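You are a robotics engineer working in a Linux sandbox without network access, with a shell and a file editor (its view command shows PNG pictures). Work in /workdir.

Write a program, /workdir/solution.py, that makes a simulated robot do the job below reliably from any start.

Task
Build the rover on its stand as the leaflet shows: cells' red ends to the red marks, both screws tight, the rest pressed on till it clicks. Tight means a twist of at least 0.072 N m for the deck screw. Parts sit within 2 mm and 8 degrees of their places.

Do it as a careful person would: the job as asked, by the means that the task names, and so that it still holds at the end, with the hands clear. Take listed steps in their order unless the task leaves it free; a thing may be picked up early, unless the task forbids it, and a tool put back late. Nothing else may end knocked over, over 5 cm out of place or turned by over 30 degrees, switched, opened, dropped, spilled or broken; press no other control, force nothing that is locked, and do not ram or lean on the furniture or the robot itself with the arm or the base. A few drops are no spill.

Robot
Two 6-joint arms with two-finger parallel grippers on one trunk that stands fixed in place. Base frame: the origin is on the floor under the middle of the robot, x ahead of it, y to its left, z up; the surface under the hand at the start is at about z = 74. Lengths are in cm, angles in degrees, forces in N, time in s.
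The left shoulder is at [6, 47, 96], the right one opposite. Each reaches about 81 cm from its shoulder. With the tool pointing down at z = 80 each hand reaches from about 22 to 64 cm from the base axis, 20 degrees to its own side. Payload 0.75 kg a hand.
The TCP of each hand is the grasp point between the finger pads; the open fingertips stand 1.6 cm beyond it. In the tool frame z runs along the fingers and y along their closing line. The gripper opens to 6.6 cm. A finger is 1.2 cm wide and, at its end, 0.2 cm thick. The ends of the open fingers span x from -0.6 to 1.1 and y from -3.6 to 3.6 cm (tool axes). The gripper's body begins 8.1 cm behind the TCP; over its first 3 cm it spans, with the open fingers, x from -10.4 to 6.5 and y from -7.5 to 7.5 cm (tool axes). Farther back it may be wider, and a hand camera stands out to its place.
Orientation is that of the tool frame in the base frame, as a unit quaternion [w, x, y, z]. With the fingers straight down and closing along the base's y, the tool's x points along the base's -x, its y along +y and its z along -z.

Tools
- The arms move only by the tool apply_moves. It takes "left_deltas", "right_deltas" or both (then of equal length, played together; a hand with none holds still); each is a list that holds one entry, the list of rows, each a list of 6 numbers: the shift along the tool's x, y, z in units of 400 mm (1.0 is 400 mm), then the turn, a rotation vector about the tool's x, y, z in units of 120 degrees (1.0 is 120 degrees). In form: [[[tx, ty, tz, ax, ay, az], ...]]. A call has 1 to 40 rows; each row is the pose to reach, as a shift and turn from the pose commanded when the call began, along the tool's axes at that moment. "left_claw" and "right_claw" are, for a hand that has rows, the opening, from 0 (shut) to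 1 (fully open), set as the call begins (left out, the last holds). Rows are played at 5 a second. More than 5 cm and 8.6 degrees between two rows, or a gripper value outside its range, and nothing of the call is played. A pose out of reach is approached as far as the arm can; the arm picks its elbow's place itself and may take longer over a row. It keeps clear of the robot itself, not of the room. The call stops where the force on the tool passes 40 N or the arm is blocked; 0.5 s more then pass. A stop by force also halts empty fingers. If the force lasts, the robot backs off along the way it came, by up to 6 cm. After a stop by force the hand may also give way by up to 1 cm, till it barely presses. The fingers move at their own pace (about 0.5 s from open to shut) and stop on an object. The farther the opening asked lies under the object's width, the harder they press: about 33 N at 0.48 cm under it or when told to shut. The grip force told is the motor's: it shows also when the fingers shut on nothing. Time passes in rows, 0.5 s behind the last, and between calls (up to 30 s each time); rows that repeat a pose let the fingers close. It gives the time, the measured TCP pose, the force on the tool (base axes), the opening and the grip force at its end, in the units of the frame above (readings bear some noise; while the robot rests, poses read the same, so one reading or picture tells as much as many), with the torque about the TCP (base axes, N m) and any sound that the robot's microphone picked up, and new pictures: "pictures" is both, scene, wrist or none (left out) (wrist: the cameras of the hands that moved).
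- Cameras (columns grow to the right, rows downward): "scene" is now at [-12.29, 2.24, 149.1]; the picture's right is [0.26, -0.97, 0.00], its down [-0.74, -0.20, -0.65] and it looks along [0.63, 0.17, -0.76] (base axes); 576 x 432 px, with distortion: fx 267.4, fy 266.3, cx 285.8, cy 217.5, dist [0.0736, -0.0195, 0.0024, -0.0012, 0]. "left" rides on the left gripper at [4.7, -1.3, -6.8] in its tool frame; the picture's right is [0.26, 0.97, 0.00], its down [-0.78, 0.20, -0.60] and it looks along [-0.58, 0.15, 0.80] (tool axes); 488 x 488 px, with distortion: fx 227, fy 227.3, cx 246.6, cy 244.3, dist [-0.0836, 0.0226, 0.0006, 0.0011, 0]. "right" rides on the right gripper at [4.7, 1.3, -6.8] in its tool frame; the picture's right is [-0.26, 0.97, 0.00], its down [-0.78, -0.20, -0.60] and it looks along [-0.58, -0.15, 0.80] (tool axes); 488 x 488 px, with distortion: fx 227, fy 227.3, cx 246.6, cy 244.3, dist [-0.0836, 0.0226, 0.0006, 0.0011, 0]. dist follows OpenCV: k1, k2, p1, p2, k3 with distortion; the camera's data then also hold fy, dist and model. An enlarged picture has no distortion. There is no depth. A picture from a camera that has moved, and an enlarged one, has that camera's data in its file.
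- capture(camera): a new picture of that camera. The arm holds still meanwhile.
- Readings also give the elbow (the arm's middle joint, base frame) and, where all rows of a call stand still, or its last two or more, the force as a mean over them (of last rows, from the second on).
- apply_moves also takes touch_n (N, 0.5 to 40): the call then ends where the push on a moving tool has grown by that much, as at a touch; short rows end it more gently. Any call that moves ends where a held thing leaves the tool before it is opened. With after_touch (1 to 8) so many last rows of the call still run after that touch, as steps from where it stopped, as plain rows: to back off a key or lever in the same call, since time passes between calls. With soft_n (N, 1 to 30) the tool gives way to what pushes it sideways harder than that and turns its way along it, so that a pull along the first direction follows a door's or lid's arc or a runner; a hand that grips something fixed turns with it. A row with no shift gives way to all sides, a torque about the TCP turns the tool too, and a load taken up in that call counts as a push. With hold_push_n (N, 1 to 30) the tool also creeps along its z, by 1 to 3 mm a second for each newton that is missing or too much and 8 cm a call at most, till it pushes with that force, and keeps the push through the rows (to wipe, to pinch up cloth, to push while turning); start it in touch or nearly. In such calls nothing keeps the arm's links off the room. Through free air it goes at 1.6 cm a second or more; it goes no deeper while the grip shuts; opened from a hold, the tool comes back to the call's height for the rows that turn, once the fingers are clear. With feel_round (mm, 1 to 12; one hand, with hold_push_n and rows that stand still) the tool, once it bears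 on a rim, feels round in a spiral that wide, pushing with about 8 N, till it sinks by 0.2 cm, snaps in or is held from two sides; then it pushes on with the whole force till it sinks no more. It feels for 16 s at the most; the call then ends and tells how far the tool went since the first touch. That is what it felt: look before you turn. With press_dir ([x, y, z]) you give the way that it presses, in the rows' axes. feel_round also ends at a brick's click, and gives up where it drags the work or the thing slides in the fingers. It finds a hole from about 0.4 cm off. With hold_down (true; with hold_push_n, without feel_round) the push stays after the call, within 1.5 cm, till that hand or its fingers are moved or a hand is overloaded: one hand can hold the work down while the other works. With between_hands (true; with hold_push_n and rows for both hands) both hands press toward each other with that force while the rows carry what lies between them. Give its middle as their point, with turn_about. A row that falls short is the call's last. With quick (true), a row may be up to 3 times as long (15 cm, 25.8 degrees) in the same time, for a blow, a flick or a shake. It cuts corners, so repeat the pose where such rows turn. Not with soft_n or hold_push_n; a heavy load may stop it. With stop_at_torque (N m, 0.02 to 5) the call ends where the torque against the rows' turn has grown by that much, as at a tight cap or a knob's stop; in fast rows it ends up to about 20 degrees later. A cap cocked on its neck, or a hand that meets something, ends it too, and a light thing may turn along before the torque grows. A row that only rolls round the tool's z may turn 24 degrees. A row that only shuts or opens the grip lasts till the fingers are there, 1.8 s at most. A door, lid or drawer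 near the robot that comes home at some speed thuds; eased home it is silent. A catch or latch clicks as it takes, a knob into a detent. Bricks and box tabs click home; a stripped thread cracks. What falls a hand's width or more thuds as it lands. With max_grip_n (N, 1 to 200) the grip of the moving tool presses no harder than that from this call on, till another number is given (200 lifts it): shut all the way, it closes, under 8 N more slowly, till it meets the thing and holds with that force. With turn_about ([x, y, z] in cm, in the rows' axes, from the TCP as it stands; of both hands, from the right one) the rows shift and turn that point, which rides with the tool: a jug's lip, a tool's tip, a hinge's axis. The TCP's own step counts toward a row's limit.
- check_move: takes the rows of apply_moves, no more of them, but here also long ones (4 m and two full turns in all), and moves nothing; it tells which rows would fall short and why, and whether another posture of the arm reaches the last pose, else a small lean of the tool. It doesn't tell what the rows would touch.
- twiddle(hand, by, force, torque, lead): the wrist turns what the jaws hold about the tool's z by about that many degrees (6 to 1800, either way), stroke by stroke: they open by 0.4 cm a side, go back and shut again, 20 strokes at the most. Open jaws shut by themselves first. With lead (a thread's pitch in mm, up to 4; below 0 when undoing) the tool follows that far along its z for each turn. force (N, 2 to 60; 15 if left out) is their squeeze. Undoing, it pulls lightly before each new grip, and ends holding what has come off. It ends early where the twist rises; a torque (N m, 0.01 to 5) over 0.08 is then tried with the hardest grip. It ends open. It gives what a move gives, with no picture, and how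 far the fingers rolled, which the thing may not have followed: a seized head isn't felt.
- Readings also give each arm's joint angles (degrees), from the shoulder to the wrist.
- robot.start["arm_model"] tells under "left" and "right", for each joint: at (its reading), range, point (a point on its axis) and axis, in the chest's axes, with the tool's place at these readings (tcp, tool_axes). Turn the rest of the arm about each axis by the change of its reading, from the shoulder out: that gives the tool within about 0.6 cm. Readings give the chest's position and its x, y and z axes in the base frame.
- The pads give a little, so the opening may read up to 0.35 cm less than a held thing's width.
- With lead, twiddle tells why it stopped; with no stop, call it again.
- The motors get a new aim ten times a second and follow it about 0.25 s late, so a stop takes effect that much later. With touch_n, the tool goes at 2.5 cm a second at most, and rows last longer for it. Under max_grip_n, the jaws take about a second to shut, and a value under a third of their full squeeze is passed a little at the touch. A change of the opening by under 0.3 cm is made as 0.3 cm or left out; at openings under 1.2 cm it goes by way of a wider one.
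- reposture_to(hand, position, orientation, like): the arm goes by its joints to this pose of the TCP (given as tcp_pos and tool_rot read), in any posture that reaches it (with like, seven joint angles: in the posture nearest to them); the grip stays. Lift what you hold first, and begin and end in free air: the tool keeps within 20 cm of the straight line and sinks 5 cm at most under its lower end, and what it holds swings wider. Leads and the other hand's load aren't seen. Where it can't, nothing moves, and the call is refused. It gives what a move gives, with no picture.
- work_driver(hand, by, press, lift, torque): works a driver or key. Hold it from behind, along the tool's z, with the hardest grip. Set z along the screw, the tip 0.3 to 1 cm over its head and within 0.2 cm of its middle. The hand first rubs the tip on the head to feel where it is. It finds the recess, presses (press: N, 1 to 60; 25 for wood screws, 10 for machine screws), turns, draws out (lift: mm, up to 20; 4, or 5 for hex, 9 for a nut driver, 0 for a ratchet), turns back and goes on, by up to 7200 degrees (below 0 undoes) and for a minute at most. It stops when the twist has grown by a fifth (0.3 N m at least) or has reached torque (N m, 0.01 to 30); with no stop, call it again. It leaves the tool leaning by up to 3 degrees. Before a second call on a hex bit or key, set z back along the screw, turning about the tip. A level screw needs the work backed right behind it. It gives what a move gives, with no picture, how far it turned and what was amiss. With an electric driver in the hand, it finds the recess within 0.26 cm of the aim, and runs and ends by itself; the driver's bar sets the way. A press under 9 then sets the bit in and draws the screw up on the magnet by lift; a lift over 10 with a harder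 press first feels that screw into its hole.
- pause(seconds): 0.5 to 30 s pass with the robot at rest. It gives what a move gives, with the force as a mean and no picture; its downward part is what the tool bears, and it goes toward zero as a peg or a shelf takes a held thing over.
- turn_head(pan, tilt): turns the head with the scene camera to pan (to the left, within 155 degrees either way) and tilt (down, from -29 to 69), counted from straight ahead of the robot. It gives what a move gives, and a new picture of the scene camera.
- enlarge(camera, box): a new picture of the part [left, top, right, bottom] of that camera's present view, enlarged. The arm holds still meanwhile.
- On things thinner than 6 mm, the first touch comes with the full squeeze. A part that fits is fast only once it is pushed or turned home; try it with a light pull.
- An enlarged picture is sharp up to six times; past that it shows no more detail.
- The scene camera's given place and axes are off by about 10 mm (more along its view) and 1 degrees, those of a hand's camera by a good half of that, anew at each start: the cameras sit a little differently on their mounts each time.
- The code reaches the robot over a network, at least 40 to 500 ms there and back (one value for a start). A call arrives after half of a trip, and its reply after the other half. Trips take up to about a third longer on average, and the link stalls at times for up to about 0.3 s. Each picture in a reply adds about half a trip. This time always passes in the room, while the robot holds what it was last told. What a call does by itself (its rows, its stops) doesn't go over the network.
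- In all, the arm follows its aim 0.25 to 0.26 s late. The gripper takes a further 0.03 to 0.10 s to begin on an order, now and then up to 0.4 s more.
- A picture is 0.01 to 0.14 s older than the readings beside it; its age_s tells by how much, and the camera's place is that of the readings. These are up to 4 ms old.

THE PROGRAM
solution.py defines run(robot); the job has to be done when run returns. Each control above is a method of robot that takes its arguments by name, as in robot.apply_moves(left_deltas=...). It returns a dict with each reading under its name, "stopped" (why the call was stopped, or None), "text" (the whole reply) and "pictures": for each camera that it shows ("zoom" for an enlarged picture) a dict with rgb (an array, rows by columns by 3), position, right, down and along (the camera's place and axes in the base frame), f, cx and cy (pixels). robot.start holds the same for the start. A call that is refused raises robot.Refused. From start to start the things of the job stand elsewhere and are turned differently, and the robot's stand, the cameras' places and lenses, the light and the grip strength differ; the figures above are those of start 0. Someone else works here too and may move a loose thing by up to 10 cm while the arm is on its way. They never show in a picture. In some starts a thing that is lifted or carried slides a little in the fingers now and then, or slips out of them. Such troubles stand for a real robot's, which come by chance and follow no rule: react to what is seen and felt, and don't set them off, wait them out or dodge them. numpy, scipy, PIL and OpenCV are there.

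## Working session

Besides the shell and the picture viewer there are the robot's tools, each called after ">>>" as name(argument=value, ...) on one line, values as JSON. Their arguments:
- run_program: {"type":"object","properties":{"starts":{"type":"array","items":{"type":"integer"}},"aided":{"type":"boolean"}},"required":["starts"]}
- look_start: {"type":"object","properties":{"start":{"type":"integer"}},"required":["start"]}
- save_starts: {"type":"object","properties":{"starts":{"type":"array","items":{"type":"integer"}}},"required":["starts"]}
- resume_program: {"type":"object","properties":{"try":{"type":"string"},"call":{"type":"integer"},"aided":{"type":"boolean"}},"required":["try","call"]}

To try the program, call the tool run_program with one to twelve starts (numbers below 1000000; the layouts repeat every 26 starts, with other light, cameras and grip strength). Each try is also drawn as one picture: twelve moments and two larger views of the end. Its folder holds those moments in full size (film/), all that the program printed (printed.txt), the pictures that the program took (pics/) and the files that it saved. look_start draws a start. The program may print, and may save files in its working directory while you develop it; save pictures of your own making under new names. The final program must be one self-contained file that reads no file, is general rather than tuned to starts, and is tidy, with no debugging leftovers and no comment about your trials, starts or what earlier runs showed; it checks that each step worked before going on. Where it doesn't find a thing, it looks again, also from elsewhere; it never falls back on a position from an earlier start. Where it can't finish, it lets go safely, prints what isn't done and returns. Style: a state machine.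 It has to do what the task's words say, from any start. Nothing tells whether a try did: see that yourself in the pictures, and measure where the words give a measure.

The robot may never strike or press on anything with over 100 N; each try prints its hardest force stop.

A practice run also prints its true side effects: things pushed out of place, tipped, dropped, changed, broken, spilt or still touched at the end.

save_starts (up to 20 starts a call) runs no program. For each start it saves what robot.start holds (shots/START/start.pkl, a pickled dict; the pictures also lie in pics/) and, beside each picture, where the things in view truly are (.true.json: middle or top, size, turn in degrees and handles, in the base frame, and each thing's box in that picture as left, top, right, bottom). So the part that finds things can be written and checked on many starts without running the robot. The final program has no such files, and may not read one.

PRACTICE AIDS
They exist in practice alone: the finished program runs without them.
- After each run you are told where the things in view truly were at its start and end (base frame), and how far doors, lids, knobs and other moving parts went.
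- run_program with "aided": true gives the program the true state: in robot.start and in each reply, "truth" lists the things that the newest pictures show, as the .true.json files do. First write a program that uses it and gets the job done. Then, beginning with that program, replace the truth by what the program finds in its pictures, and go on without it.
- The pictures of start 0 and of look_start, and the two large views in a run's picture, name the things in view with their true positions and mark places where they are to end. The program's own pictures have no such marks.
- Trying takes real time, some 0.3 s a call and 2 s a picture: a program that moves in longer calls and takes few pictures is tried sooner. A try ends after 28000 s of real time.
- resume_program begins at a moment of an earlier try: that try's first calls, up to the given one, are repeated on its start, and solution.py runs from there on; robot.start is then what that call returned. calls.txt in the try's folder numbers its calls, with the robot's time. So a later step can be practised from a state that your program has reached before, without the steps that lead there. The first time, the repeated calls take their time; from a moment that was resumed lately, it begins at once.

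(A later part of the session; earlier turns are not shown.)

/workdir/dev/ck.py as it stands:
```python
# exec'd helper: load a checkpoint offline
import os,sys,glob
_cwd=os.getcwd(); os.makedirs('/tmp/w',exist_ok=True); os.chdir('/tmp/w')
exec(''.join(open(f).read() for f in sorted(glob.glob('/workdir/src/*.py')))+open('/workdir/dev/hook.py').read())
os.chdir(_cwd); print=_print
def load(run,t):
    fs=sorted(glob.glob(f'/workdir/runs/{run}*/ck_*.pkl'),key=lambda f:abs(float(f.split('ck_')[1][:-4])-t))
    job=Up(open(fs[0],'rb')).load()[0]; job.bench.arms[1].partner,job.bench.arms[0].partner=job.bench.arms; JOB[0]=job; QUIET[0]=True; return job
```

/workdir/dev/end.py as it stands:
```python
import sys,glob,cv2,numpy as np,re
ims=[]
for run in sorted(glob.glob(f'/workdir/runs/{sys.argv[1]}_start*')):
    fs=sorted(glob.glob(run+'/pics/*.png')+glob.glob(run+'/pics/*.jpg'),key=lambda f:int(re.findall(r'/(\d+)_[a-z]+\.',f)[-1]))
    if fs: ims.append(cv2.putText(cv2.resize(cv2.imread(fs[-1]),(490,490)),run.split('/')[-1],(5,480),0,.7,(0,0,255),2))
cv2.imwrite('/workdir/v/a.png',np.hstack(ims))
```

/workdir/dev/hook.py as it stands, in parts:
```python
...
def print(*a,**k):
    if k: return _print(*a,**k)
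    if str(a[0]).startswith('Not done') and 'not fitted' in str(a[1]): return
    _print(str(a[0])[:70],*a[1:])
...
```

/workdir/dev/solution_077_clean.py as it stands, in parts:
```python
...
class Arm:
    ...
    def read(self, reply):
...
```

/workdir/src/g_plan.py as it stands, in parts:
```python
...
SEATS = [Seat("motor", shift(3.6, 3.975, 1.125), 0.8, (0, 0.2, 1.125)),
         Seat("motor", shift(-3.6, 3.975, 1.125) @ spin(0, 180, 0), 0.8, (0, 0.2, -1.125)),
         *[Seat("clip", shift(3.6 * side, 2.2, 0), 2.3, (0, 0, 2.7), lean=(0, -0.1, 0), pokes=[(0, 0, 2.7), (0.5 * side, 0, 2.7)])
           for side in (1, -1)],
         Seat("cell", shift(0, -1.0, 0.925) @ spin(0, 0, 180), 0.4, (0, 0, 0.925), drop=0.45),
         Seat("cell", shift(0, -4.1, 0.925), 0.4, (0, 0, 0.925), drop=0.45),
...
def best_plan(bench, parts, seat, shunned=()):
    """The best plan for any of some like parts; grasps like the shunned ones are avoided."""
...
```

>>> run_program(starts=[190,183,184,185])

```text
start 190: the program ran to its end; ended at 3771 s after 1635 calls; force stops 0; side effects: none; picture: runs/079_start190/film.png
truly, at the start (base frame, cm): gear motor middle [43.9, 18.7, 75.1], turned -172.0 degrees; gear motor middle [35.4, -8.6, 75.1], turned -157.0 degrees; battery cell middle [35.2, 8.7, 74.9], turned 64.0 degrees; battery cell middle [65.8, 40.6, 74.9], turned -94.0 degrees; rover deck middle [45.5, -18.7, 76.0], turned -98.0 degrees; motor clip middle [34.9, 20.1, 74.6], turned -33.0 degrees; motor clip middle [46.5, -31.9, 74.6], turned 133.0 degrees; front bumper middle [56.4, 33.1, 74.8], turned -156.0 degrees; deck screw middle [31.8, -32.6, 74.4], turned -156.0 degrees; deck screw middle [51.0, -5.7, 74.4], turned 153.0 degrees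; rover controller middle [62.8, 19.5, 74.8], turned -162.0 degrees; motor shield middle [34.2, 42.4, 74.9], turned 39.0 degrees; sonar sensor middle [53.0, 16.5, 74.7], turned 15.0 degrees; lamp dome middle [46.9, 13.0, 74.6], turned 39.0 degrees; lamp dome middle [34.9, -23.5, 74.6], turned -129.0 degrees; rover antenna middle [58.2, 42.2, 74.8], turned -38.0 degrees
truly, at the end (base frame, cm): gear motor middle [51.4, 7.6, 78.8], turned 176.0 degrees; gear motor middle [51.3, -0.5, 77.9], turned 179.0 degrees; battery cell middle [46.4, 4.0, 77.7], turned 89.0 degrees; battery cell middle [43.3, 4.1, 77.7], turned -91.0 degrees; rover deck middle [47.7, 4.0, 80.8], turned -91.0 degrees; motor clip middle [49.7, 7.5, 78.3], turned 89.0 degrees; front bumper middle [40.5, 4.1, 77.6], turned -91.0 degrees; rover controller middle [48.3, 4.0, 81.6], turned -91.0 degrees; motor shield middle [48.0, 4.0, 82.7], turned -91.0 degrees; sonar sensor middle [42.4, 4.1, 82.4], turned -91.0 degrees; lamp dome middle [44.3, 6.0, 81.8], turned 99.0 degrees; rover antenna middle [52.5, 3.9, 83.8], turned 60.0 degrees; rover wheel middle [52.5, 12.5, 75.2], turned -134.0 degrees; rover wheel middle [53.3, -2.4, 77.8], turned 179.0 degrees; folded teal t-shirt middle [49.6, 58.9, 77.1], turned -89.0 degrees; folded teal t-shirt middle [48.7, 59.2, 75.0], turned -91.0 degrees
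insert: something blocks the right arm
check: the wheel is not in its place
check: the wheel is not in its place
insert: the rover doesn't show where it should be
check: the wheel is not in its place
insert: the rover doesn't show where it should be
insert: something blocks the left arm
insert: the rover doesn't show where it should be
check: the wheel is not in its place
check: the wheel is not in its place
check: the wheel is not in its place
Not done: the wheel is not fitted

start 183: the program ran to its end; ended at 2892 s after 1240 calls; force stops 0; side effects: none; picture: runs/079_start183/film.png
truly, at the start (base frame, cm): gear motor middle [42.9, 7.2, 75.1], turned 180.0 degrees; gear motor middle [42.9, -19.2, 75.1], turned 180.0 degrees; battery cell middle [49.7, 15.2, 74.9], turned 76.0 degrees; battery cell middle [38.5, 2.5, 74.9], turned -10.0 degrees; rover deck middle [40.0, -30.5, 75.7], turned -86.0 degrees; motor clip middle [39.2, 24.5, 74.6], turned 27.0 degrees; motor clip middle [65.1, -34.2, 74.6], turned -132.0 degrees; front bumper middle [59.1, 13.8, 74.8], turned -174.0 degrees; deck screw middle [38.0, -17.8, 74.3], turned -51.0 degrees; rover controller middle [43.4, 32.3, 74.8], turned -165.0 degrees; motor shield middle [62.4, 21.8, 74.9], turned -99.0 degrees; sonar sensor middle [60.2, 30.2, 74.7], turned 34.0 degrees; lamp dome middle [49.6, -22.3, 74.6], turned 150.0 degrees; lamp dome middle [60.9, -4.4, 74.6], turned 162.0 degrees; rover antenna middle [45.3, 2.5, 74.6], turned 33.0 degrees; rover wheel middle [56.6, 6.7, 77.0], turned 180.0 degrees
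truly, at the end (base frame, cm): gear motor middle [51.5, -1.8, 77.9], turned 179.0 degrees; gear motor middle [51.4, -10.4, 77.9], turned 179.0 degrees; battery cell middle [43.3, -6.0, 77.7], turned -91.0 degrees; battery cell middle [46.4, -6.0, 77.7], turned 89.0 degrees; rover deck middle [47.7, -6.1, 80.8], turned -91.0 degrees; motor clip middle [49.7, -2.5, 78.2], turned 89.0 degrees; motor clip middle [49.6, -9.7, 78.2], turned 89.0 degrees; front bumper middle [40.6, -5.9, 77.6], turned -91.0 degrees; deck screw middle [41.3, -4.2, 80.4], turned -106.0 degrees; deck screw middle [54.1, -7.2, 80.3], turned -16.0 degrees; rover controller middle [48.3, -6.1, 81.6], turned -91.0 degrees; motor shield middle [48.0, -6.1, 82.7], turned -90.0 degrees; sonar sensor middle [42.4, -6.0, 82.4], turned -90.0 degrees; lamp dome middle [44.4, -4.0, 81.8], turned 96.0 degrees; lamp dome middle [44.3, -8.0, 81.8], turned -63.0 degrees; rover antenna middle [52.5, -6.1, 83.8], turned 178.0 degrees
insert: the rover doesn't show where it should be
set_down: the left arm was stopped: stopped in row 8 (left hand): the held thing left the tool; the commanded pose is now the measured one
check: the shield is not in its place

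start 184: the program ran to its end; ended at 2533 s after 1109 calls; force stops 0; side effects: none; picture: runs/079_start184/film.png
truly, at the start (base frame, cm): gear motor middle [49.7, 15.5, 75.1], turned -153.0 degrees; gear motor middle [43.5, -8.4, 75.1], turned -170.0 degrees; battery cell middle [41.6, 21.2, 74.9], turned 0.0 degrees; battery cell middle [51.6, 34.2, 74.9], turned -129.0 degrees; rover deck middle [42.0, -16.9, 76.0], turned -94.0 degrees; motor clip middle [34.1, 2.1, 74.6], turned -39.0 degrees; motor clip middle [60.3, 0.6, 74.6], turned 22.0 degrees; front bumper middle [51.5, 41.3, 74.8], turned 173.0 degrees; deck screw middle [34.3, -33.9, 74.3], turned -167.0 degrees; rover controller middle [60.6, 27.2, 74.8], turned -88.0 degrees; motor shield middle [35.6, 32.8, 74.9], turned 78.0 degrees; sonar sensor middle [59.9, 10.8, 74.7], turned 52.0 degrees; lamp dome middle [72.5, -28.6, 74.6], turned 104.0 degrees; lamp dome middle [36.1, 7.2, 74.6], turned 12.0 degrees; rover antenna middle [35.4, 41.5, 74.8], turned -34.0 degrees; rover wheel middle [58.7, 19.1, 77.0], turned -178.0 degrees
truly, at the end (base frame, cm): gear motor middle [51.5, 8.3, 77.9], turned 180.0 degrees; gear motor middle [51.4, -0.4, 77.9], turned 180.0 degrees; battery cell middle [43.3, 4.0, 77.7], turned -90.0 degrees; battery cell middle [46.4, 4.0, 77.7], turned 90.0 degrees; rover deck middle [47.8, 4.0, 80.8], turned -90.0 degrees; motor clip middle [49.6, 7.5, 78.2], turned 90.0 degrees; motor clip middle [49.6, 0.3, 78.2], turned 89.0 degrees; front bumper middle [40.6, 4.0, 77.6], turned -90.0 degrees; deck screw middle [54.1, 2.8, 80.3], turned 5.0 degrees; deck screw middle [41.2, 5.8, 80.4], turned -90.0 degrees; rover controller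 middle [48.4, 4.0, 81.6], turned -90.0 degrees; motor shield middle [48.1, 4.0, 82.7], turned -90.0 degrees; sonar sensor middle [42.5, 4.0, 82.4], turned -90.0 degrees; lamp dome middle [44.4, 6.0, 81.8], turned 78.0 degrees; lamp dome middle [44.3, 2.0, 81.8], turned 32.0 degrees; rover antenna middle [52.6, 4.0, 83.8], turned 84.0 degrees
check: the cell is not in its place
pick: the red dome is not where it was

start 185: the program ran to its end; ended at 2549 s after 1060 calls; force stops 0; side effects: none; picture: runs/079_start185/film.png
truly, at the start (base frame, cm): gear motor middle [35.0, -3.4, 75.1], turned 161.0 degrees; gear motor middle [35.8, -15.5, 75.1], turned -177.0 degrees; battery cell middle [35.3, 15.3, 74.9], turned -166.0 degrees; battery cell middle [63.8, 29.5, 74.9], turned 37.0 degrees; rover deck middle [48.9, -27.1, 75.7], turned -90.0 degrees; motor clip middle [54.9, 25.3, 74.6], turned -140.0 degrees; motor clip middle [44.9, -18.6, 74.6], turned 54.0 degrees; front bumper middle [54.4, 16.6, 74.8], turned 31.0 degrees; deck screw middle [35.3, -32.8, 74.4], turned -46.0 degrees; deck screw middle [31.1, -21.3, 74.3], turned -120.0 degrees; rover controller middle [36.6, 28.5, 74.8], turned 150.0 degrees; motor shield middle [48.0, 31.0, 74.9], turned -137.0 degrees; sonar sensor middle [64.9, 16.5, 74.7], turned 67.0 degrees; lamp dome middle [51.6, -14.9, 74.6], turned -34.0 degrees; lamp dome middle [47.8, -37.7, 74.6], turned 23.0 degrees; rover antenna middle [61.5, 1.4, 74.8], turned -41.0 degrees
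truly, at the end (base frame, cm): gear motor middle [51.4, -1.7, 77.9], turned 180.0 degrees; gear motor middle [51.4, -10.4, 77.9], turned 180.0 degrees; battery cell middle [46.4, -6.0, 77.7], turned 90.0 degrees; battery cell middle [43.3, -6.1, 77.7], turned -90.0 degrees; rover deck middle [47.7, -6.1, 80.8], turned -90.0 degrees; motor clip middle [49.7, -2.5, 78.2], turned 89.0 degrees; motor clip middle [49.6, -9.7, 78.2], turned 90.0 degrees; front bumper middle [40.6, -6.1, 77.6], turned -90.0 degrees; deck screw middle [54.1, -7.2, 80.3], turned -30.0 degrees; deck screw middle [41.2, -4.3, 80.4], turned -13.0 degrees; rover controller middle [48.3, -6.1, 81.6], turned -90.0 degrees; motor shield middle [48.0, -6.1, 82.7], turned 90.0 degrees; sonar sensor middle [42.4, -6.1, 82.4], turned -90.0 degrees; lamp dome middle [44.3, -4.1, 81.8], turned 81.0 degrees; lamp dome middle [44.3, -8.1, 81.8], turned -78.0 degrees; rover antenna middle [52.5, -6.1, 83.8], turned -50.0 degrees
drive: the driver has not tightened the screw
```

```bash
cd /workdir; free -m | head -2; python3 dev/end.py 079; python3 - <<'EOF'
import glob,cv2,numpy as np,re
fs=sorted(glob.glob('/workdir/runs/079_start190/pics/*.png'),key=lambda f:int(re.findall(r'/(\d+)_[a-z]+\.',f)[-1]))
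fs=[f for f in fs if int(f.split('/')[-1].split('_')[0])>=960]
k=0
for k,f in enumerate(fs):
    im=cv2.resize(cv2.imread(f),(100,100)).astype(int); b,g,r=im[...,0],im[...,1],im[...,2]
    if ((g>1.5*r)&(g>1.5*b)&(g>40)).mean()>0.08: last=k
fs=fs[last:last+60]
ims=[cv2.putText(cv2.resize(cv2.imread(f),(190,190)),f.split('/')[-1][:4],(3,15),0,.5,(0,0,255),1) for f in fs]
while len(ims)%10: ims.append(ims[0]*0)
cv2.imwrite('/workdir/v/b.png',np.vstack([np.hstack(ims[i:i+10]) for i in range(0,len(ims),10)]))
EOF
grep -n "^SEATS" -A22 src/g_plan.py
```

```text
               total        used        free      shared  buff/cache   available
Mem:            3984         463        2615          13        1201        3521
26:SEATS = [Seat("motor", shift(3.6, 3.975, 1.125), 0.8, (0, 0.2, 1.125)),
27-         Seat("motor", shift(-3.6, 3.975, 1.125) @ spin(0, 180, 0), 0.8, (0, 0.2, -1.125)),
28-         *[Seat("clip", shift(3.6 * side, 2.2, 0), 2.3, (0, 0, 2.7), lean=(0, -0.1, 0), pokes=[(0, 0, 2.7), (0.5 * side, 0, 2.7)])
29-           for side in (1, -1)],
30-         Seat("cell", shift(0, -1.0, 0.925) @ spin(0, 0, 180), 0.4, (0, 0, 0.925), drop=0.45),
31-         Seat("cell", shift(0, -4.1, 0.925), 0.4, (0, 0, 0.925), drop=0.45),
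32-         Seat("bumper", shift(0, -6.4, 0), 0.95, (0, -0.6, 0.6), lean=(0, 0.15, 0), span=1.4),
33-         Seat("deck", shift(0, 0, DECK_TOP), 0.85, (0, 0.5, 0)),
34-         *[Seat("screw", shift(x, y, DECK_TOP + SCREW_RISE), 0.8, (0, 0, 0.41)) for x, y in SCREW_HOLES],
35-         Seat("controller", shift(0, 0.9, DECK_TOP), 0.6, (0, 0, 1.14), lean=(0, -0.05, 0)),
36-         Seat("shield", shift(0, 0.6, DECK_TOP + 1.0), 0.6, (0, 0, 1.8), lean=(0, -0.05, 0)),
37-         Seat("sonar", shift(0, -4.89, DECK_TOP), 0.7, (0, 0.14, 3.1), lean=(0, 0.15, 0)),
38-         Seat("antenna", shift(0, 5.09, DECK_TOP), 0.8, (0, 0, 6.0)),
39-         Seat("red dome", shift(2, -3.1, DECK_TOP), 0.7, (0, 0, 2.0)),
40-         Seat("green dome", shift(-2, -3.1, DECK_TOP), 0.7, (0, 0, 2.0)),
41-         *[Seat("wheel", spin(0, 90 - 90 * side, 0) @ shift(5.66, 6.0, 1.11 * side), 0.95, (1.85, 0, 0), -side * EX,
42-                (0, 0, -0.25), pokes=[(1.85, 0, 0)] * 3) for side in (1, -1)]]
43-
44-# Spots of parts, in their frames, on which a hand can hold the rover down.
45-HOLDS = {"chassis": [(x, y, 0) for x in (-4.35, 4.35) for y in (-3.7, -2.5, -0.8, 0.3)],
46-         "deck": [(x, y, 0) for x, y in ((-0.7, -2.5), (0.7, -2.5), (0, -2.9), (-1.6, -1.7), (1.6, -1.7), (0, -0.2))],
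47-         "shield": [(0, -0.35, 1.8)]}
48-Traceback (most recent call last):
  File "<stdin>", line 8, in <module>
NameError: name 'last' is not defined. Did you mean: 'list'?
```

View /workdir/v/a.png

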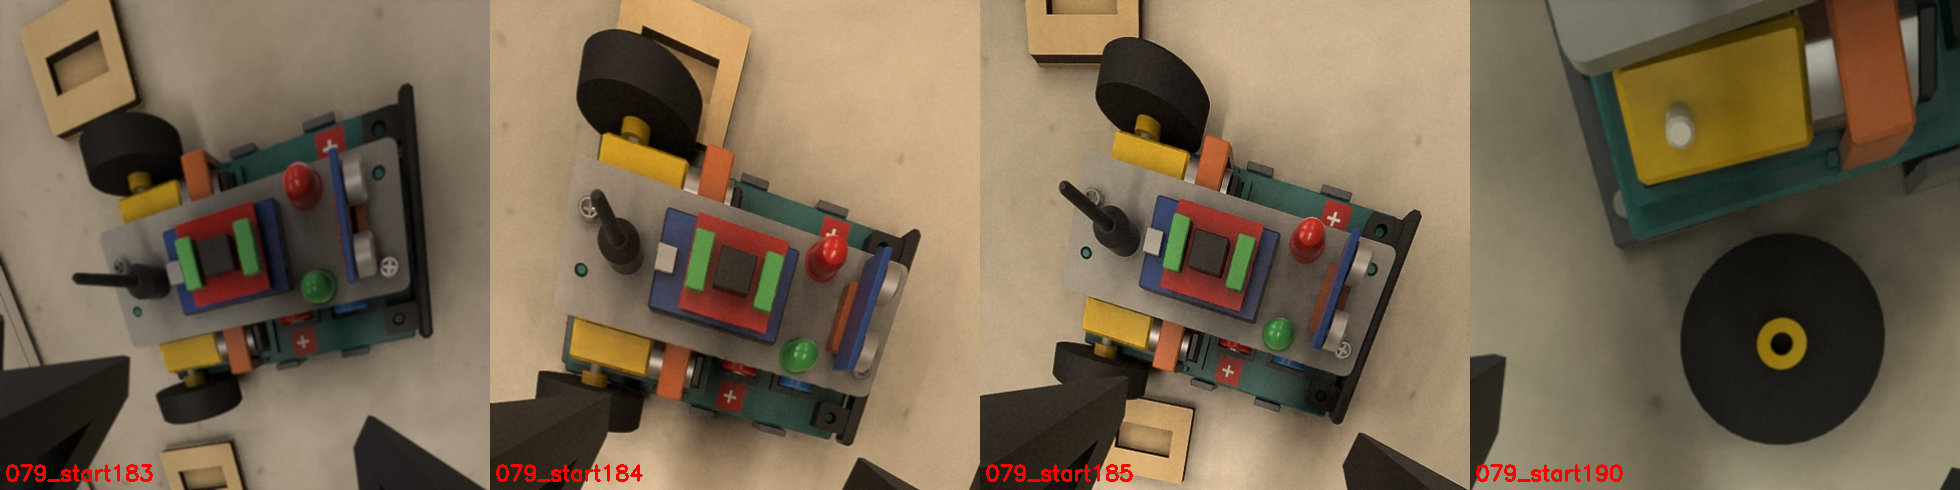

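View /workdir/v/b.png

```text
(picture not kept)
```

```bash
cd /workdir; (cat > /tmp/t5.py <<'EOF'
exec(open('/workdir/dev/ck.py').read())
import resource
job=load('074_start139',300); b=job.bench
for kind in ('screw','bumper'):
    seat=[s for s in SEATS if s.kind==kind][0]
    best_plan(b,[p for p in b.loose if p.kind==kind],seat,[])
    print(kind,resource.getrusage(resource.RUSAGE_SELF).ru_maxrss/1e3,flush=True)
EOF
timeout 25 python3 /tmp/t5.py) & python3 - <<'EOF'
import glob,cv2,numpy as np,re
fs=sorted(glob.glob('/workdir/runs/079_start190/pics/*.png'),key=lambda f:int(re.findall(r'/(\d+)_[a-z]+\.',f)[-1]))
fs=[f for f in fs if int(f.split('/')[-1].split('_')[0])>=960][:70]
ims=[cv2.putText(cv2.resize(cv2.imread(f),(190,190)),f.split('/')[-1][:4],(3,15),0,.5,(0,0,255),1) for f in fs]
while len(ims)%10: ims.append(ims[0]*0)
cv2.imwrite('/workdir/v/b.png',np.vstack([np.hstack(ims[i:i+10]) for i in range(0,len(ims),10)]))
EOF
wait
```

```text
screw 196.932
bumper 205.132
```

View /workdir/v/b.png

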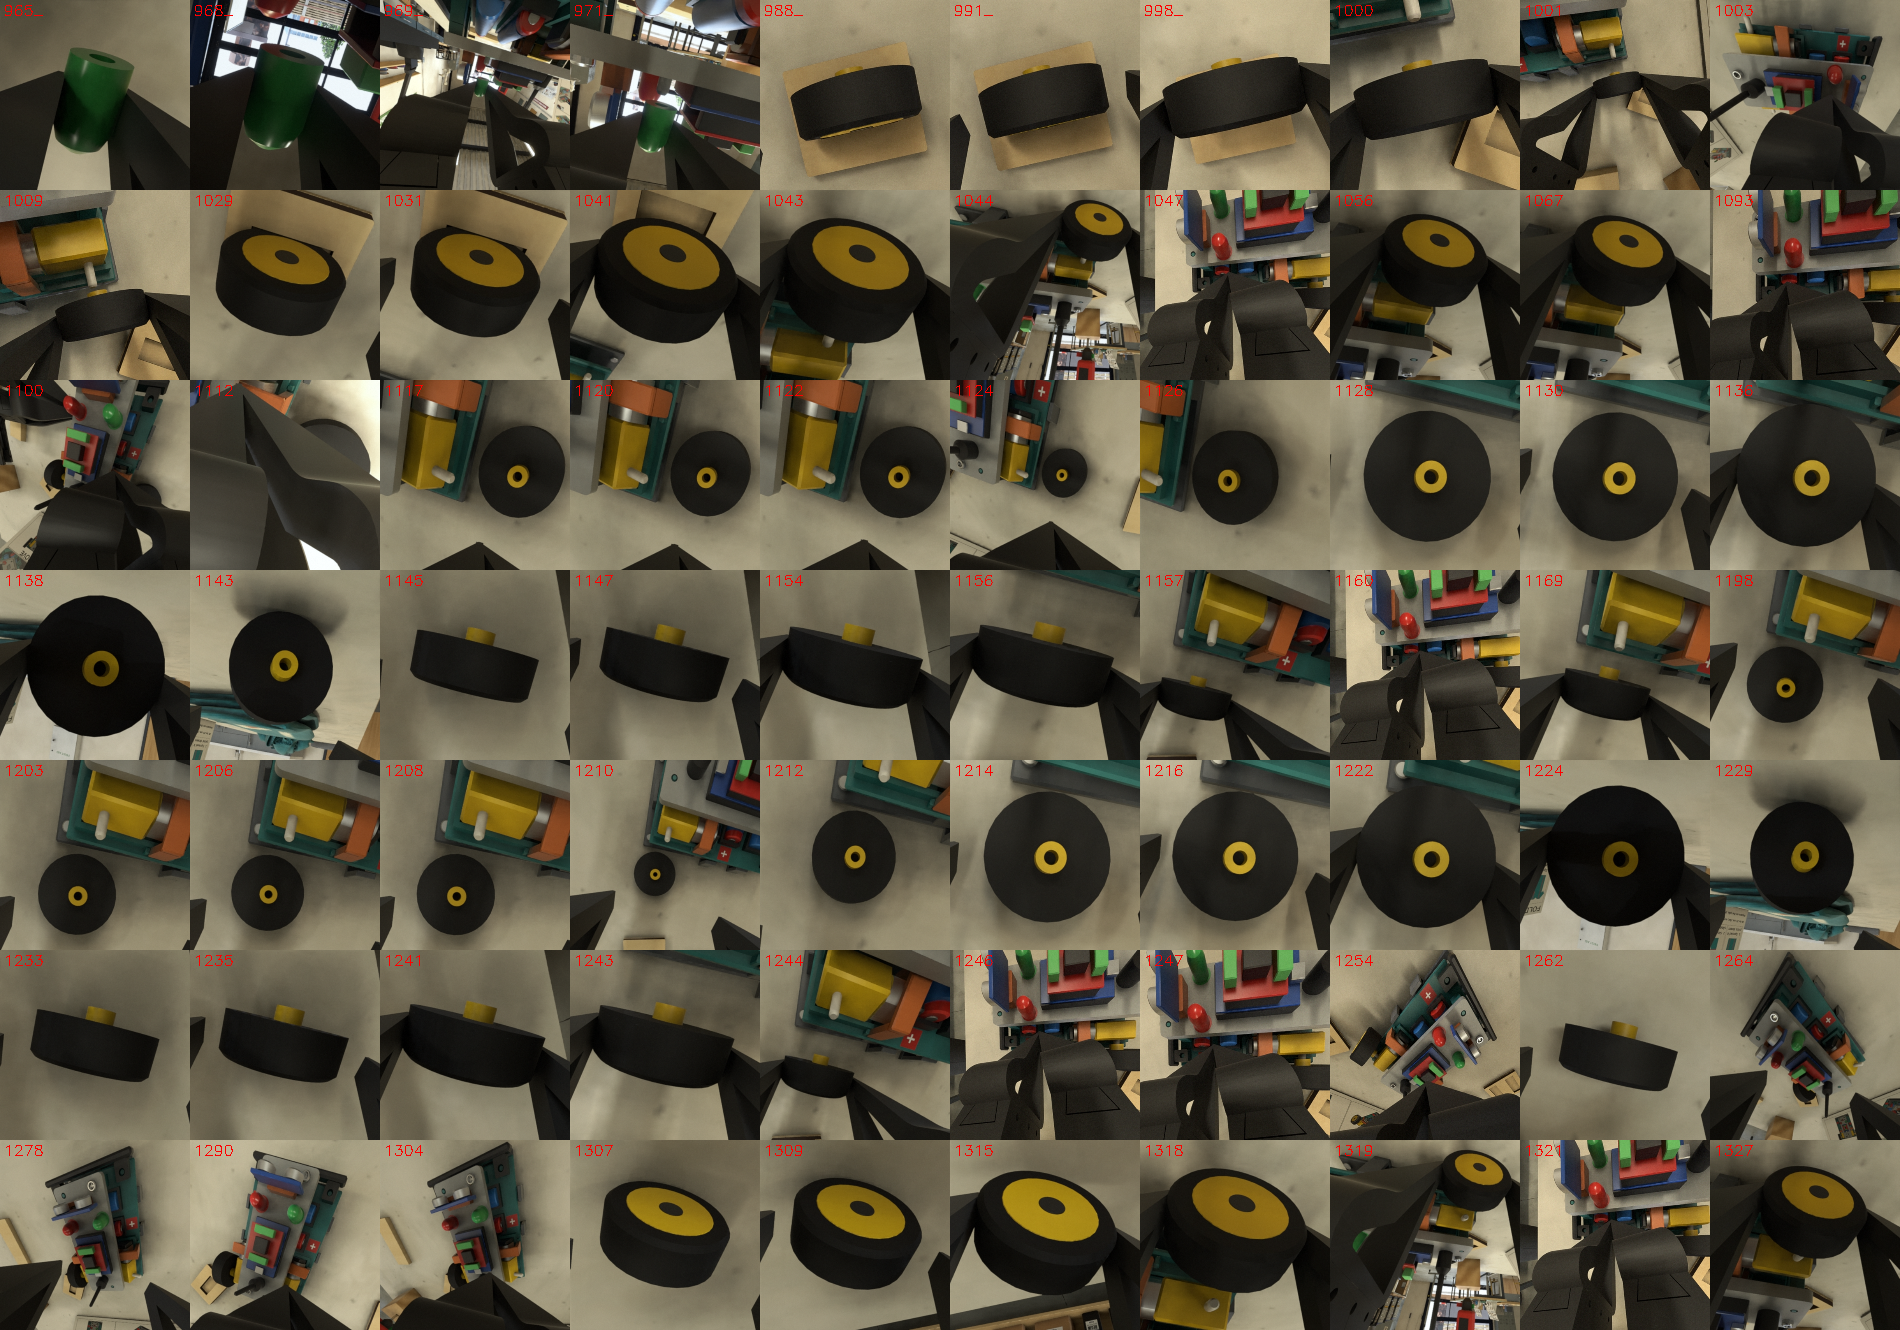

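>>> run_program(starts=[186,188,189,191,192])

```text
start 186: the program ran to its end; ended at 3505 s after 1482 calls; force stops 0; side effects: none; picture: runs/080_start186/film.png
truly, at the start (base frame, cm): gear motor middle [40.6, 26.4, 75.1], turned -176.0 degrees; gear motor middle [47.2, 1.3, 75.1], turned -165.0 degrees; battery cell middle [33.9, 38.2, 74.9], turned -11.0 degrees; battery cell middle [33.1, 30.6, 74.9], turned -103.0 degrees; rover deck middle [45.8, -7.6, 76.0], turned -82.0 degrees; motor clip middle [53.8, 25.3, 74.6], turned 168.0 degrees; motor clip middle [35.5, 12.5, 74.6], turned -74.0 degrees; front bumper middle [59.8, 49.2, 74.8], turned 137.0 degrees; deck screw middle [35.2, -21.3, 74.4], turned 2.0 degrees; deck screw middle [59.3, -9.2, 74.3], turned -61.0 degrees; rover controller middle [33.5, 46.2, 74.8], turned 1.0 degrees; motor shield middle [64.9, 32.6, 74.9], turned 72.0 degrees; sonar sensor middle [61.7, 24.9, 74.7], turned 97.0 degrees; lamp dome middle [59.2, 15.6, 74.6], turned -37.0 degrees; lamp dome middle [61.9, -2.1, 74.6], turned 1.0 degrees; rover antenna middle [34.9, 21.1, 74.8], turned -156.0 degrees
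truly, at the end (base frame, cm): gear motor middle [51.4, 18.2, 77.9], turned 180.0 degrees; gear motor middle [51.3, 9.6, 77.9], turned 180.0 degrees; battery cell middle [43.4, 14.0, 77.7], turned -90.0 degrees; battery cell middle [46.4, 14.0, 77.7], turned 90.0 degrees; rover deck middle [47.7, 13.9, 80.8], turned -90.0 degrees; motor clip middle [49.6, 17.5, 78.2], turned 89.0 degrees; motor clip middle [49.6, 10.3, 78.2], turned -91.0 degrees; front bumper middle [40.6, 14.0, 77.6], turned -91.0 degrees; deck screw middle [41.2, 15.8, 80.4], turned -70.0 degrees; deck screw middle [54.1, 12.8, 80.3], turned 34.0 degrees; rover controller middle [48.3, 13.9, 81.6], turned -90.0 degrees; motor shield middle [48.0, 13.9, 82.7], turned -91.0 degrees; sonar sensor middle [42.4, 14.0, 82.4], turned -90.0 degrees; lamp dome middle [44.3, 16.0, 81.8], turned 71.0 degrees; rover antenna middle [52.5, 13.9, 83.8], turned 61.0 degrees; rover wheel middle [53.3, 31.9, 77.0], turned 171.0 degrees
pick: the left arm was stopped: stopped in row 6 (left hand): the held thing left the tool; the commanded pose is now the measured one
pick: the right arm was stopped: stopped in row 8 (right hand): the held thing left the tool; the commanded pose is now the measured one
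pick: the cell is not where it was
pick: the wheel is not where it was
hunt: the wheel is nowhere to be seen
pick: the grip on the wheel is 0.0 cm wide, which doesn't fit
pick: the grip on the wheel is 0.0 cm wide, which doesn't fit
pick: the wheel is not where it was
pick: the grip on the wheel is 0.0 cm wide, which doesn't fit
hunt: the wheel is nowhere to be seen
pick: the grip on the wheel is 0.0 cm wide, which doesn't fit
pick: the wheel is not where it was
pick: the grip on the wheel is 0.0 cm wide, which doesn't fit
Not done: the wheel is not fitted
Not done: the wheel is not fitted

start 188: the program ran to its end; ended at 2515 s after 1047 calls; force stops 0; side effects: none; picture: runs/080_start188/film.png
truly, at the start (base frame, cm): gear motor middle [30.5, 19.1, 75.1], turned -160.0 degrees; gear motor middle [37.9, -4.2, 75.1], turned 180.0 degrees; battery cell middle [45.4, 21.2, 74.9], turned 99.0 degrees; battery cell middle [28.4, 34.9, 74.9], turned 53.0 degrees; rover deck middle [61.1, -22.7, 74.8], turned -144.0 degrees; motor clip middle [44.9, 0.0, 74.6], turned 144.0 degrees; motor clip middle [44.6, -8.4, 74.6], turned 50.0 degrees; front bumper middle [47.5, 45.7, 74.8], turned -29.0 degrees; deck screw middle [30.9, -25.0, 74.4], turned 77.0 degrees; deck screw middle [28.9, 1.0, 74.3], turned 76.0 degrees; rover controller middle [47.5, 31.7, 74.8], turned -165.0 degrees; motor shield middle [56.6, 36.4, 74.9], turned 12.0 degrees; sonar sensor middle [57.2, 28.7, 74.7], turned 3.0 degrees; lamp dome middle [61.8, -11.0, 74.6], turned 41.0 degrees; lamp dome middle [28.3, 5.5, 74.6], turned -159.0 degrees; rover antenna middle [53.6, 10.7, 74.8], turned 123.0 degrees
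truly, at the end (base frame, cm): gear motor middle [46.5, 13.2, 77.9], turned 179.0 degrees; gear motor middle [46.3, 4.5, 77.9], turned 179.0 degrees; battery cell middle [41.4, 9.0, 77.7], turned 88.0 degrees; battery cell middle [38.3, 9.0, 77.7], turned -92.0 degrees; rover deck middle [42.7, 9.0, 80.8], turned -91.0 degrees; motor clip middle [44.7, 12.5, 78.2], turned 89.0 degrees; motor clip middle [44.5, 5.3, 78.2], turned 89.0 degrees; front bumper middle [35.5, 9.1, 77.6], turned -91.0 degrees; deck screw middle [49.1, 7.7, 80.3], turned 3.0 degrees; deck screw middle [36.2, 10.9, 80.4], turned -101.0 degrees; rover controller middle [43.3, 8.9, 81.6], turned -91.0 degrees; motor shield middle [43.0, 9.0, 82.7], turned -91.0 degrees; sonar sensor middle [37.4, 9.0, 82.4], turned -91.0 degrees; lamp dome middle [39.3, 11.0, 81.8], turned -3.0 degrees; lamp dome middle [39.2, 7.0, 81.8], turned -81.0 degrees; rover antenna middle [47.5, 8.9, 83.8], turned 56.0 degrees
pick: the right arm was stopped: stopped in row 4 (right hand): the held thing left the tool; the commanded pose is now the measured one

start 189: the program ran to its end; ended at 2597 s after 1050 calls; force stops 0; side effects: none; picture: runs/080_start189/film.png
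truly, at the start (base frame, cm): gear motor middle [43.7, 22.7, 75.1], turned -176.0 degrees; gear motor middle [30.1, 2.9, 75.1], turned 154.0 degrees; battery cell middle [34.0, 26.3, 74.9], turned 178.0 degrees; battery cell middle [29.2, 43.6, 74.9], turned 89.0 degrees; rover deck middle [39.6, -11.0, 75.8], turned -88.0 degrees; motor clip middle [31.0, 20.3, 74.6], turned -63.0 degrees; motor clip middle [27.9, -23.3, 74.6], turned 33.0 degrees; front bumper middle [63.4, 38.1, 74.8], turned 86.0 degrees; deck screw middle [50.3, -13.1, 74.3], turned -96.0 degrees; rover controller middle [49.2, 44.2, 74.8], turned 159.0 degrees; motor shield middle [64.1, 48.3, 74.9], turned -115.0 degrees; sonar sensor middle [29.3, 13.0, 74.7], turned 50.0 degrees; lamp dome middle [34.4, -29.5, 74.6], turned -116.0 degrees; rover antenna middle [51.5, 34.5, 74.8], turned -138.0 degrees; rover wheel middle [54.0, 19.2, 77.0], turned 176.0 degrees; rover wheel middle [56.0, -2.5, 77.0], turned 154.0 degrees
truly, at the end (base frame, cm): gear motor middle [46.5, 13.2, 77.9], turned 179.0 degrees; gear motor middle [46.4, 4.5, 77.9], turned 179.0 degrees; battery cell middle [41.5, 8.9, 77.7], turned 89.0 degrees; battery cell middle [38.4, 9.0, 77.7], turned -91.0 degrees; rover deck middle [42.7, 8.9, 80.8], turned -91.0 degrees; motor clip middle [44.7, 12.5, 78.2], turned 89.0 degrees; motor clip middle [44.6, 5.3, 78.2], turned 89.0 degrees; front bumper middle [35.6, 9.1, 77.6], turned -91.0 degrees; deck screw middle [36.3, 10.9, 80.4], turned 119.0 degrees; deck screw middle [49.1, 7.7, 80.3], turned 15.0 degrees; rover controller middle [43.3, 8.9, 81.6], turned -91.0 degrees; motor shield middle [43.0, 8.9, 82.7], turned -91.0 degrees; sonar sensor middle [37.4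, 9.0, 82.4], turned -91.0 degrees; lamp dome middle [39.4, 11.0, 81.8], turned 81.0 degrees; lamp dome middle [39.3, 7.0, 81.8], turned -110.0 degrees; rover antenna middle [47.5, 8.8, 83.8], turned 66.0 degrees

start 191: the program ran to its end; ended at 2564 s after 1098 calls; force stops 0; side effects: none; picture: runs/080_start191/film.png
truly, at the start (base frame, cm): gear motor middle [43.6, 14.9, 75.1], turned 174.0 degrees; gear motor middle [52.7, -5.0, 75.1], turned -178.0 degrees; battery cell middle [49.9, 19.6, 74.9], turned 93.0 degrees; battery cell middle [56.4, 26.1, 74.9], turned 95.0 degrees; rover deck middle [49.5, -18.5, 76.0], turned -91.0 degrees; motor clip middle [34.6, 2.2, 74.6], turned 89.0 degrees; motor clip middle [36.0, -21.8, 74.6], turned 70.0 degrees; front bumper middle [62.0, 2.0, 74.8], turned -93.0 degrees; deck screw middle [36.2, -30.8, 74.4], turned 4.0 degrees; rover controller middle [70.0, 38.9, 74.8], turned 96.0 degrees; motor shield middle [40.9, 38.3, 74.9], turned 69.0 degrees; sonar sensor middle [34.3, 13.5, 74.7], turned 76.0 degrees; lamp dome middle [31.8, -26.3, 74.6], turned -175.0 degrees; lamp dome middle [38.0, -10.3, 74.6], turned -79.0 degrees; rover antenna middle [33.8, 22.4, 74.8], turned 111.0 degrees; rover wheel middle [56.3, 15.6, 77.0], turned 172.0 degrees
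truly, at the end (base frame, cm): gear motor middle [51.5, 8.2, 77.9], turned 180.0 degrees; gear motor middle [51.4, -0.4, 77.9], turned 180.0 degrees; battery cell middle [43.3, 3.9, 77.7], turned -90.0 degrees; battery cell middle [46.4, 3.9, 77.7], turned 90.0 degrees; rover deck middle [47.7, 3.9, 80.8], turned -91.0 degrees; motor clip middle [49.7, 7.5, 78.2], turned 89.0 degrees; motor clip middle [49.6, 0.3, 78.2], turned 89.0 degrees; front bumper middle [40.6, 4.0, 77.6], turned -90.0 degrees; deck screw middle [54.1, 2.8, 80.3], turned -19.0 degrees; deck screw middle [41.3, 5.8, 80.4], turned -42.0 degrees; rover controller middle [48.3, 3.9, 81.6], turned -91.0 degrees; motor shield middle [48.0, 3.9, 82.7], turned -91.0 degrees; sonar sensor middle [42.4, 4.0, 82.4], turned -91.0 degrees; lamp dome middle [44.3, 6.0, 81.8], turned 58.0 degrees; lamp dome middle [44.3, 2.0, 81.8], turned -79.0 degrees; rover antenna middle [52.5, 3.9, 83.8], turned 76.0 degrees

start 192: the program ran to its end; ended at 2406 s after 1091 calls; force stops 0; side effects: none; picture: runs/080_start192/film.png
truly, at the start (base frame, cm): gear motor middle [40.3, 22.7, 75.1], turned -177.0 degrees; gear motor middle [38.1, -4.0, 75.1], turned 176.0 degrees; battery cell middle [58.1, 40.2, 74.9], turned -160.0 degrees; battery cell middle [29.1, 18.0, 74.9], turned -53.0 degrees; rover deck middle [37.7, -12.4, 76.0], turned -77.0 degrees; motor clip middle [61.3, 28.1, 74.6], turned -83.0 degrees; motor clip middle [59.3, 2.2, 74.6], turned -131.0 degrees; front bumper middle [47.7, 32.5, 74.8], turned -106.0 degrees; deck screw middle [64.4, -20.5, 74.4], turned 82.0 degrees; deck screw middle [48.7, -16.6, 74.4], turned 0.0 degrees; rover controller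 middle [33.8, 44.7, 74.8], turned 7.0 degrees; motor shield middle [54.0, 31.8, 74.9], turned -166.0 degrees; sonar sensor middle [60.2, 17.7, 74.7], turned -93.0 degrees; lamp dome middle [66.6, -14.8, 74.6], turned -151.0 degrees; rover antenna middle [29.3, 30.9, 74.8], turned 15.0 degrees; rover wheel middle [49.7, 21.8, 77.0], turned 170.0 degrees
truly, at the end (base frame, cm): gear motor middle [46.4, 13.3, 77.9], turned 179.0 degrees; gear motor middle [46.4, 4.6, 77.9], turned 180.0 degrees; battery cell middle [41.4, 8.9, 77.7], turned 90.0 degrees; battery cell middle [38.3, 8.9, 77.7], turned -90.0 degrees; rover deck middle [42.7, 9.0, 80.8], turned -90.0 degrees; motor clip middle [44.6, 5.3, 78.2], turned 89.0 degrees; motor clip middle [44.7, 12.5, 78.2], turned 90.0 degrees; front bumper middle [35.6, 9.0, 77.6], turned -90.0 degrees; deck screw middle [36.2, 10.8, 80.4], turned -116.0 degrees; deck screw middle [49.1, 7.8, 80.3], turned -42.0 degrees; rover controller middle [43.3, 9.0, 81.6], turned -90.0 degrees; motor shield middle [43.0, 9.0, 82.7], turned 90.0 degrees; sonar sensor middle [37.4, 9.0, 82.4], turned -90.0 degrees; lamp dome middle [39.3, 11.0, 81.8], turned -12.0 degrees; lamp dome middle [39.3, 7.0, 81.8], turned -100.0 degrees; rover antenna middle [47.5, 8.9, 83.8], turned 52.0 degrees
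carry: the left arm was stopped: stopped in row 9 (left hand): the held thing left the tool; the commanded pose is now the measured one
poke: something blocks the right arm
pick: the green dome is not where it was
```

```bash
cd /workdir; python3 dev/end.py 080; python3 - <<'EOF'
import glob,cv2,numpy as np,re
fs=sorted(glob.glob('/workdir/runs/080_start186/pics/*.png'),key=lambda f:int(re.findall(r'/(\d+)_[a-z]+\.',f)[-1]))
last=0
for k,f in enumerate(fs):
    im=cv2.resize(cv2.imread(f),(100,100)).astype(int); b,g,r=im[...,0],im[...,1],im[...,2]
    if ((g>1.4*r)&(g>1.4*b)&(g>25)).mean()>0.06 and int(f.split('/')[-1].split('_')[0])<1200: last=k
print(last,len(fs))
fs=fs[last:last+40]
ims=[cv2.putText(cv2.resize(cv2.imread(f),(190,190)),f.split('/')[-1][:4],(3,15),0,.5,(0,0,255),1) for f in fs]
while len(ims)%10: ims.append(ims[0]*0)
cv2.imwrite('/workdir/v/b.png',np.vstack([np.hstack(ims[i:i+10]) for i in range(0,len(ims),10)]))
EOF
```

```text
298 489
```

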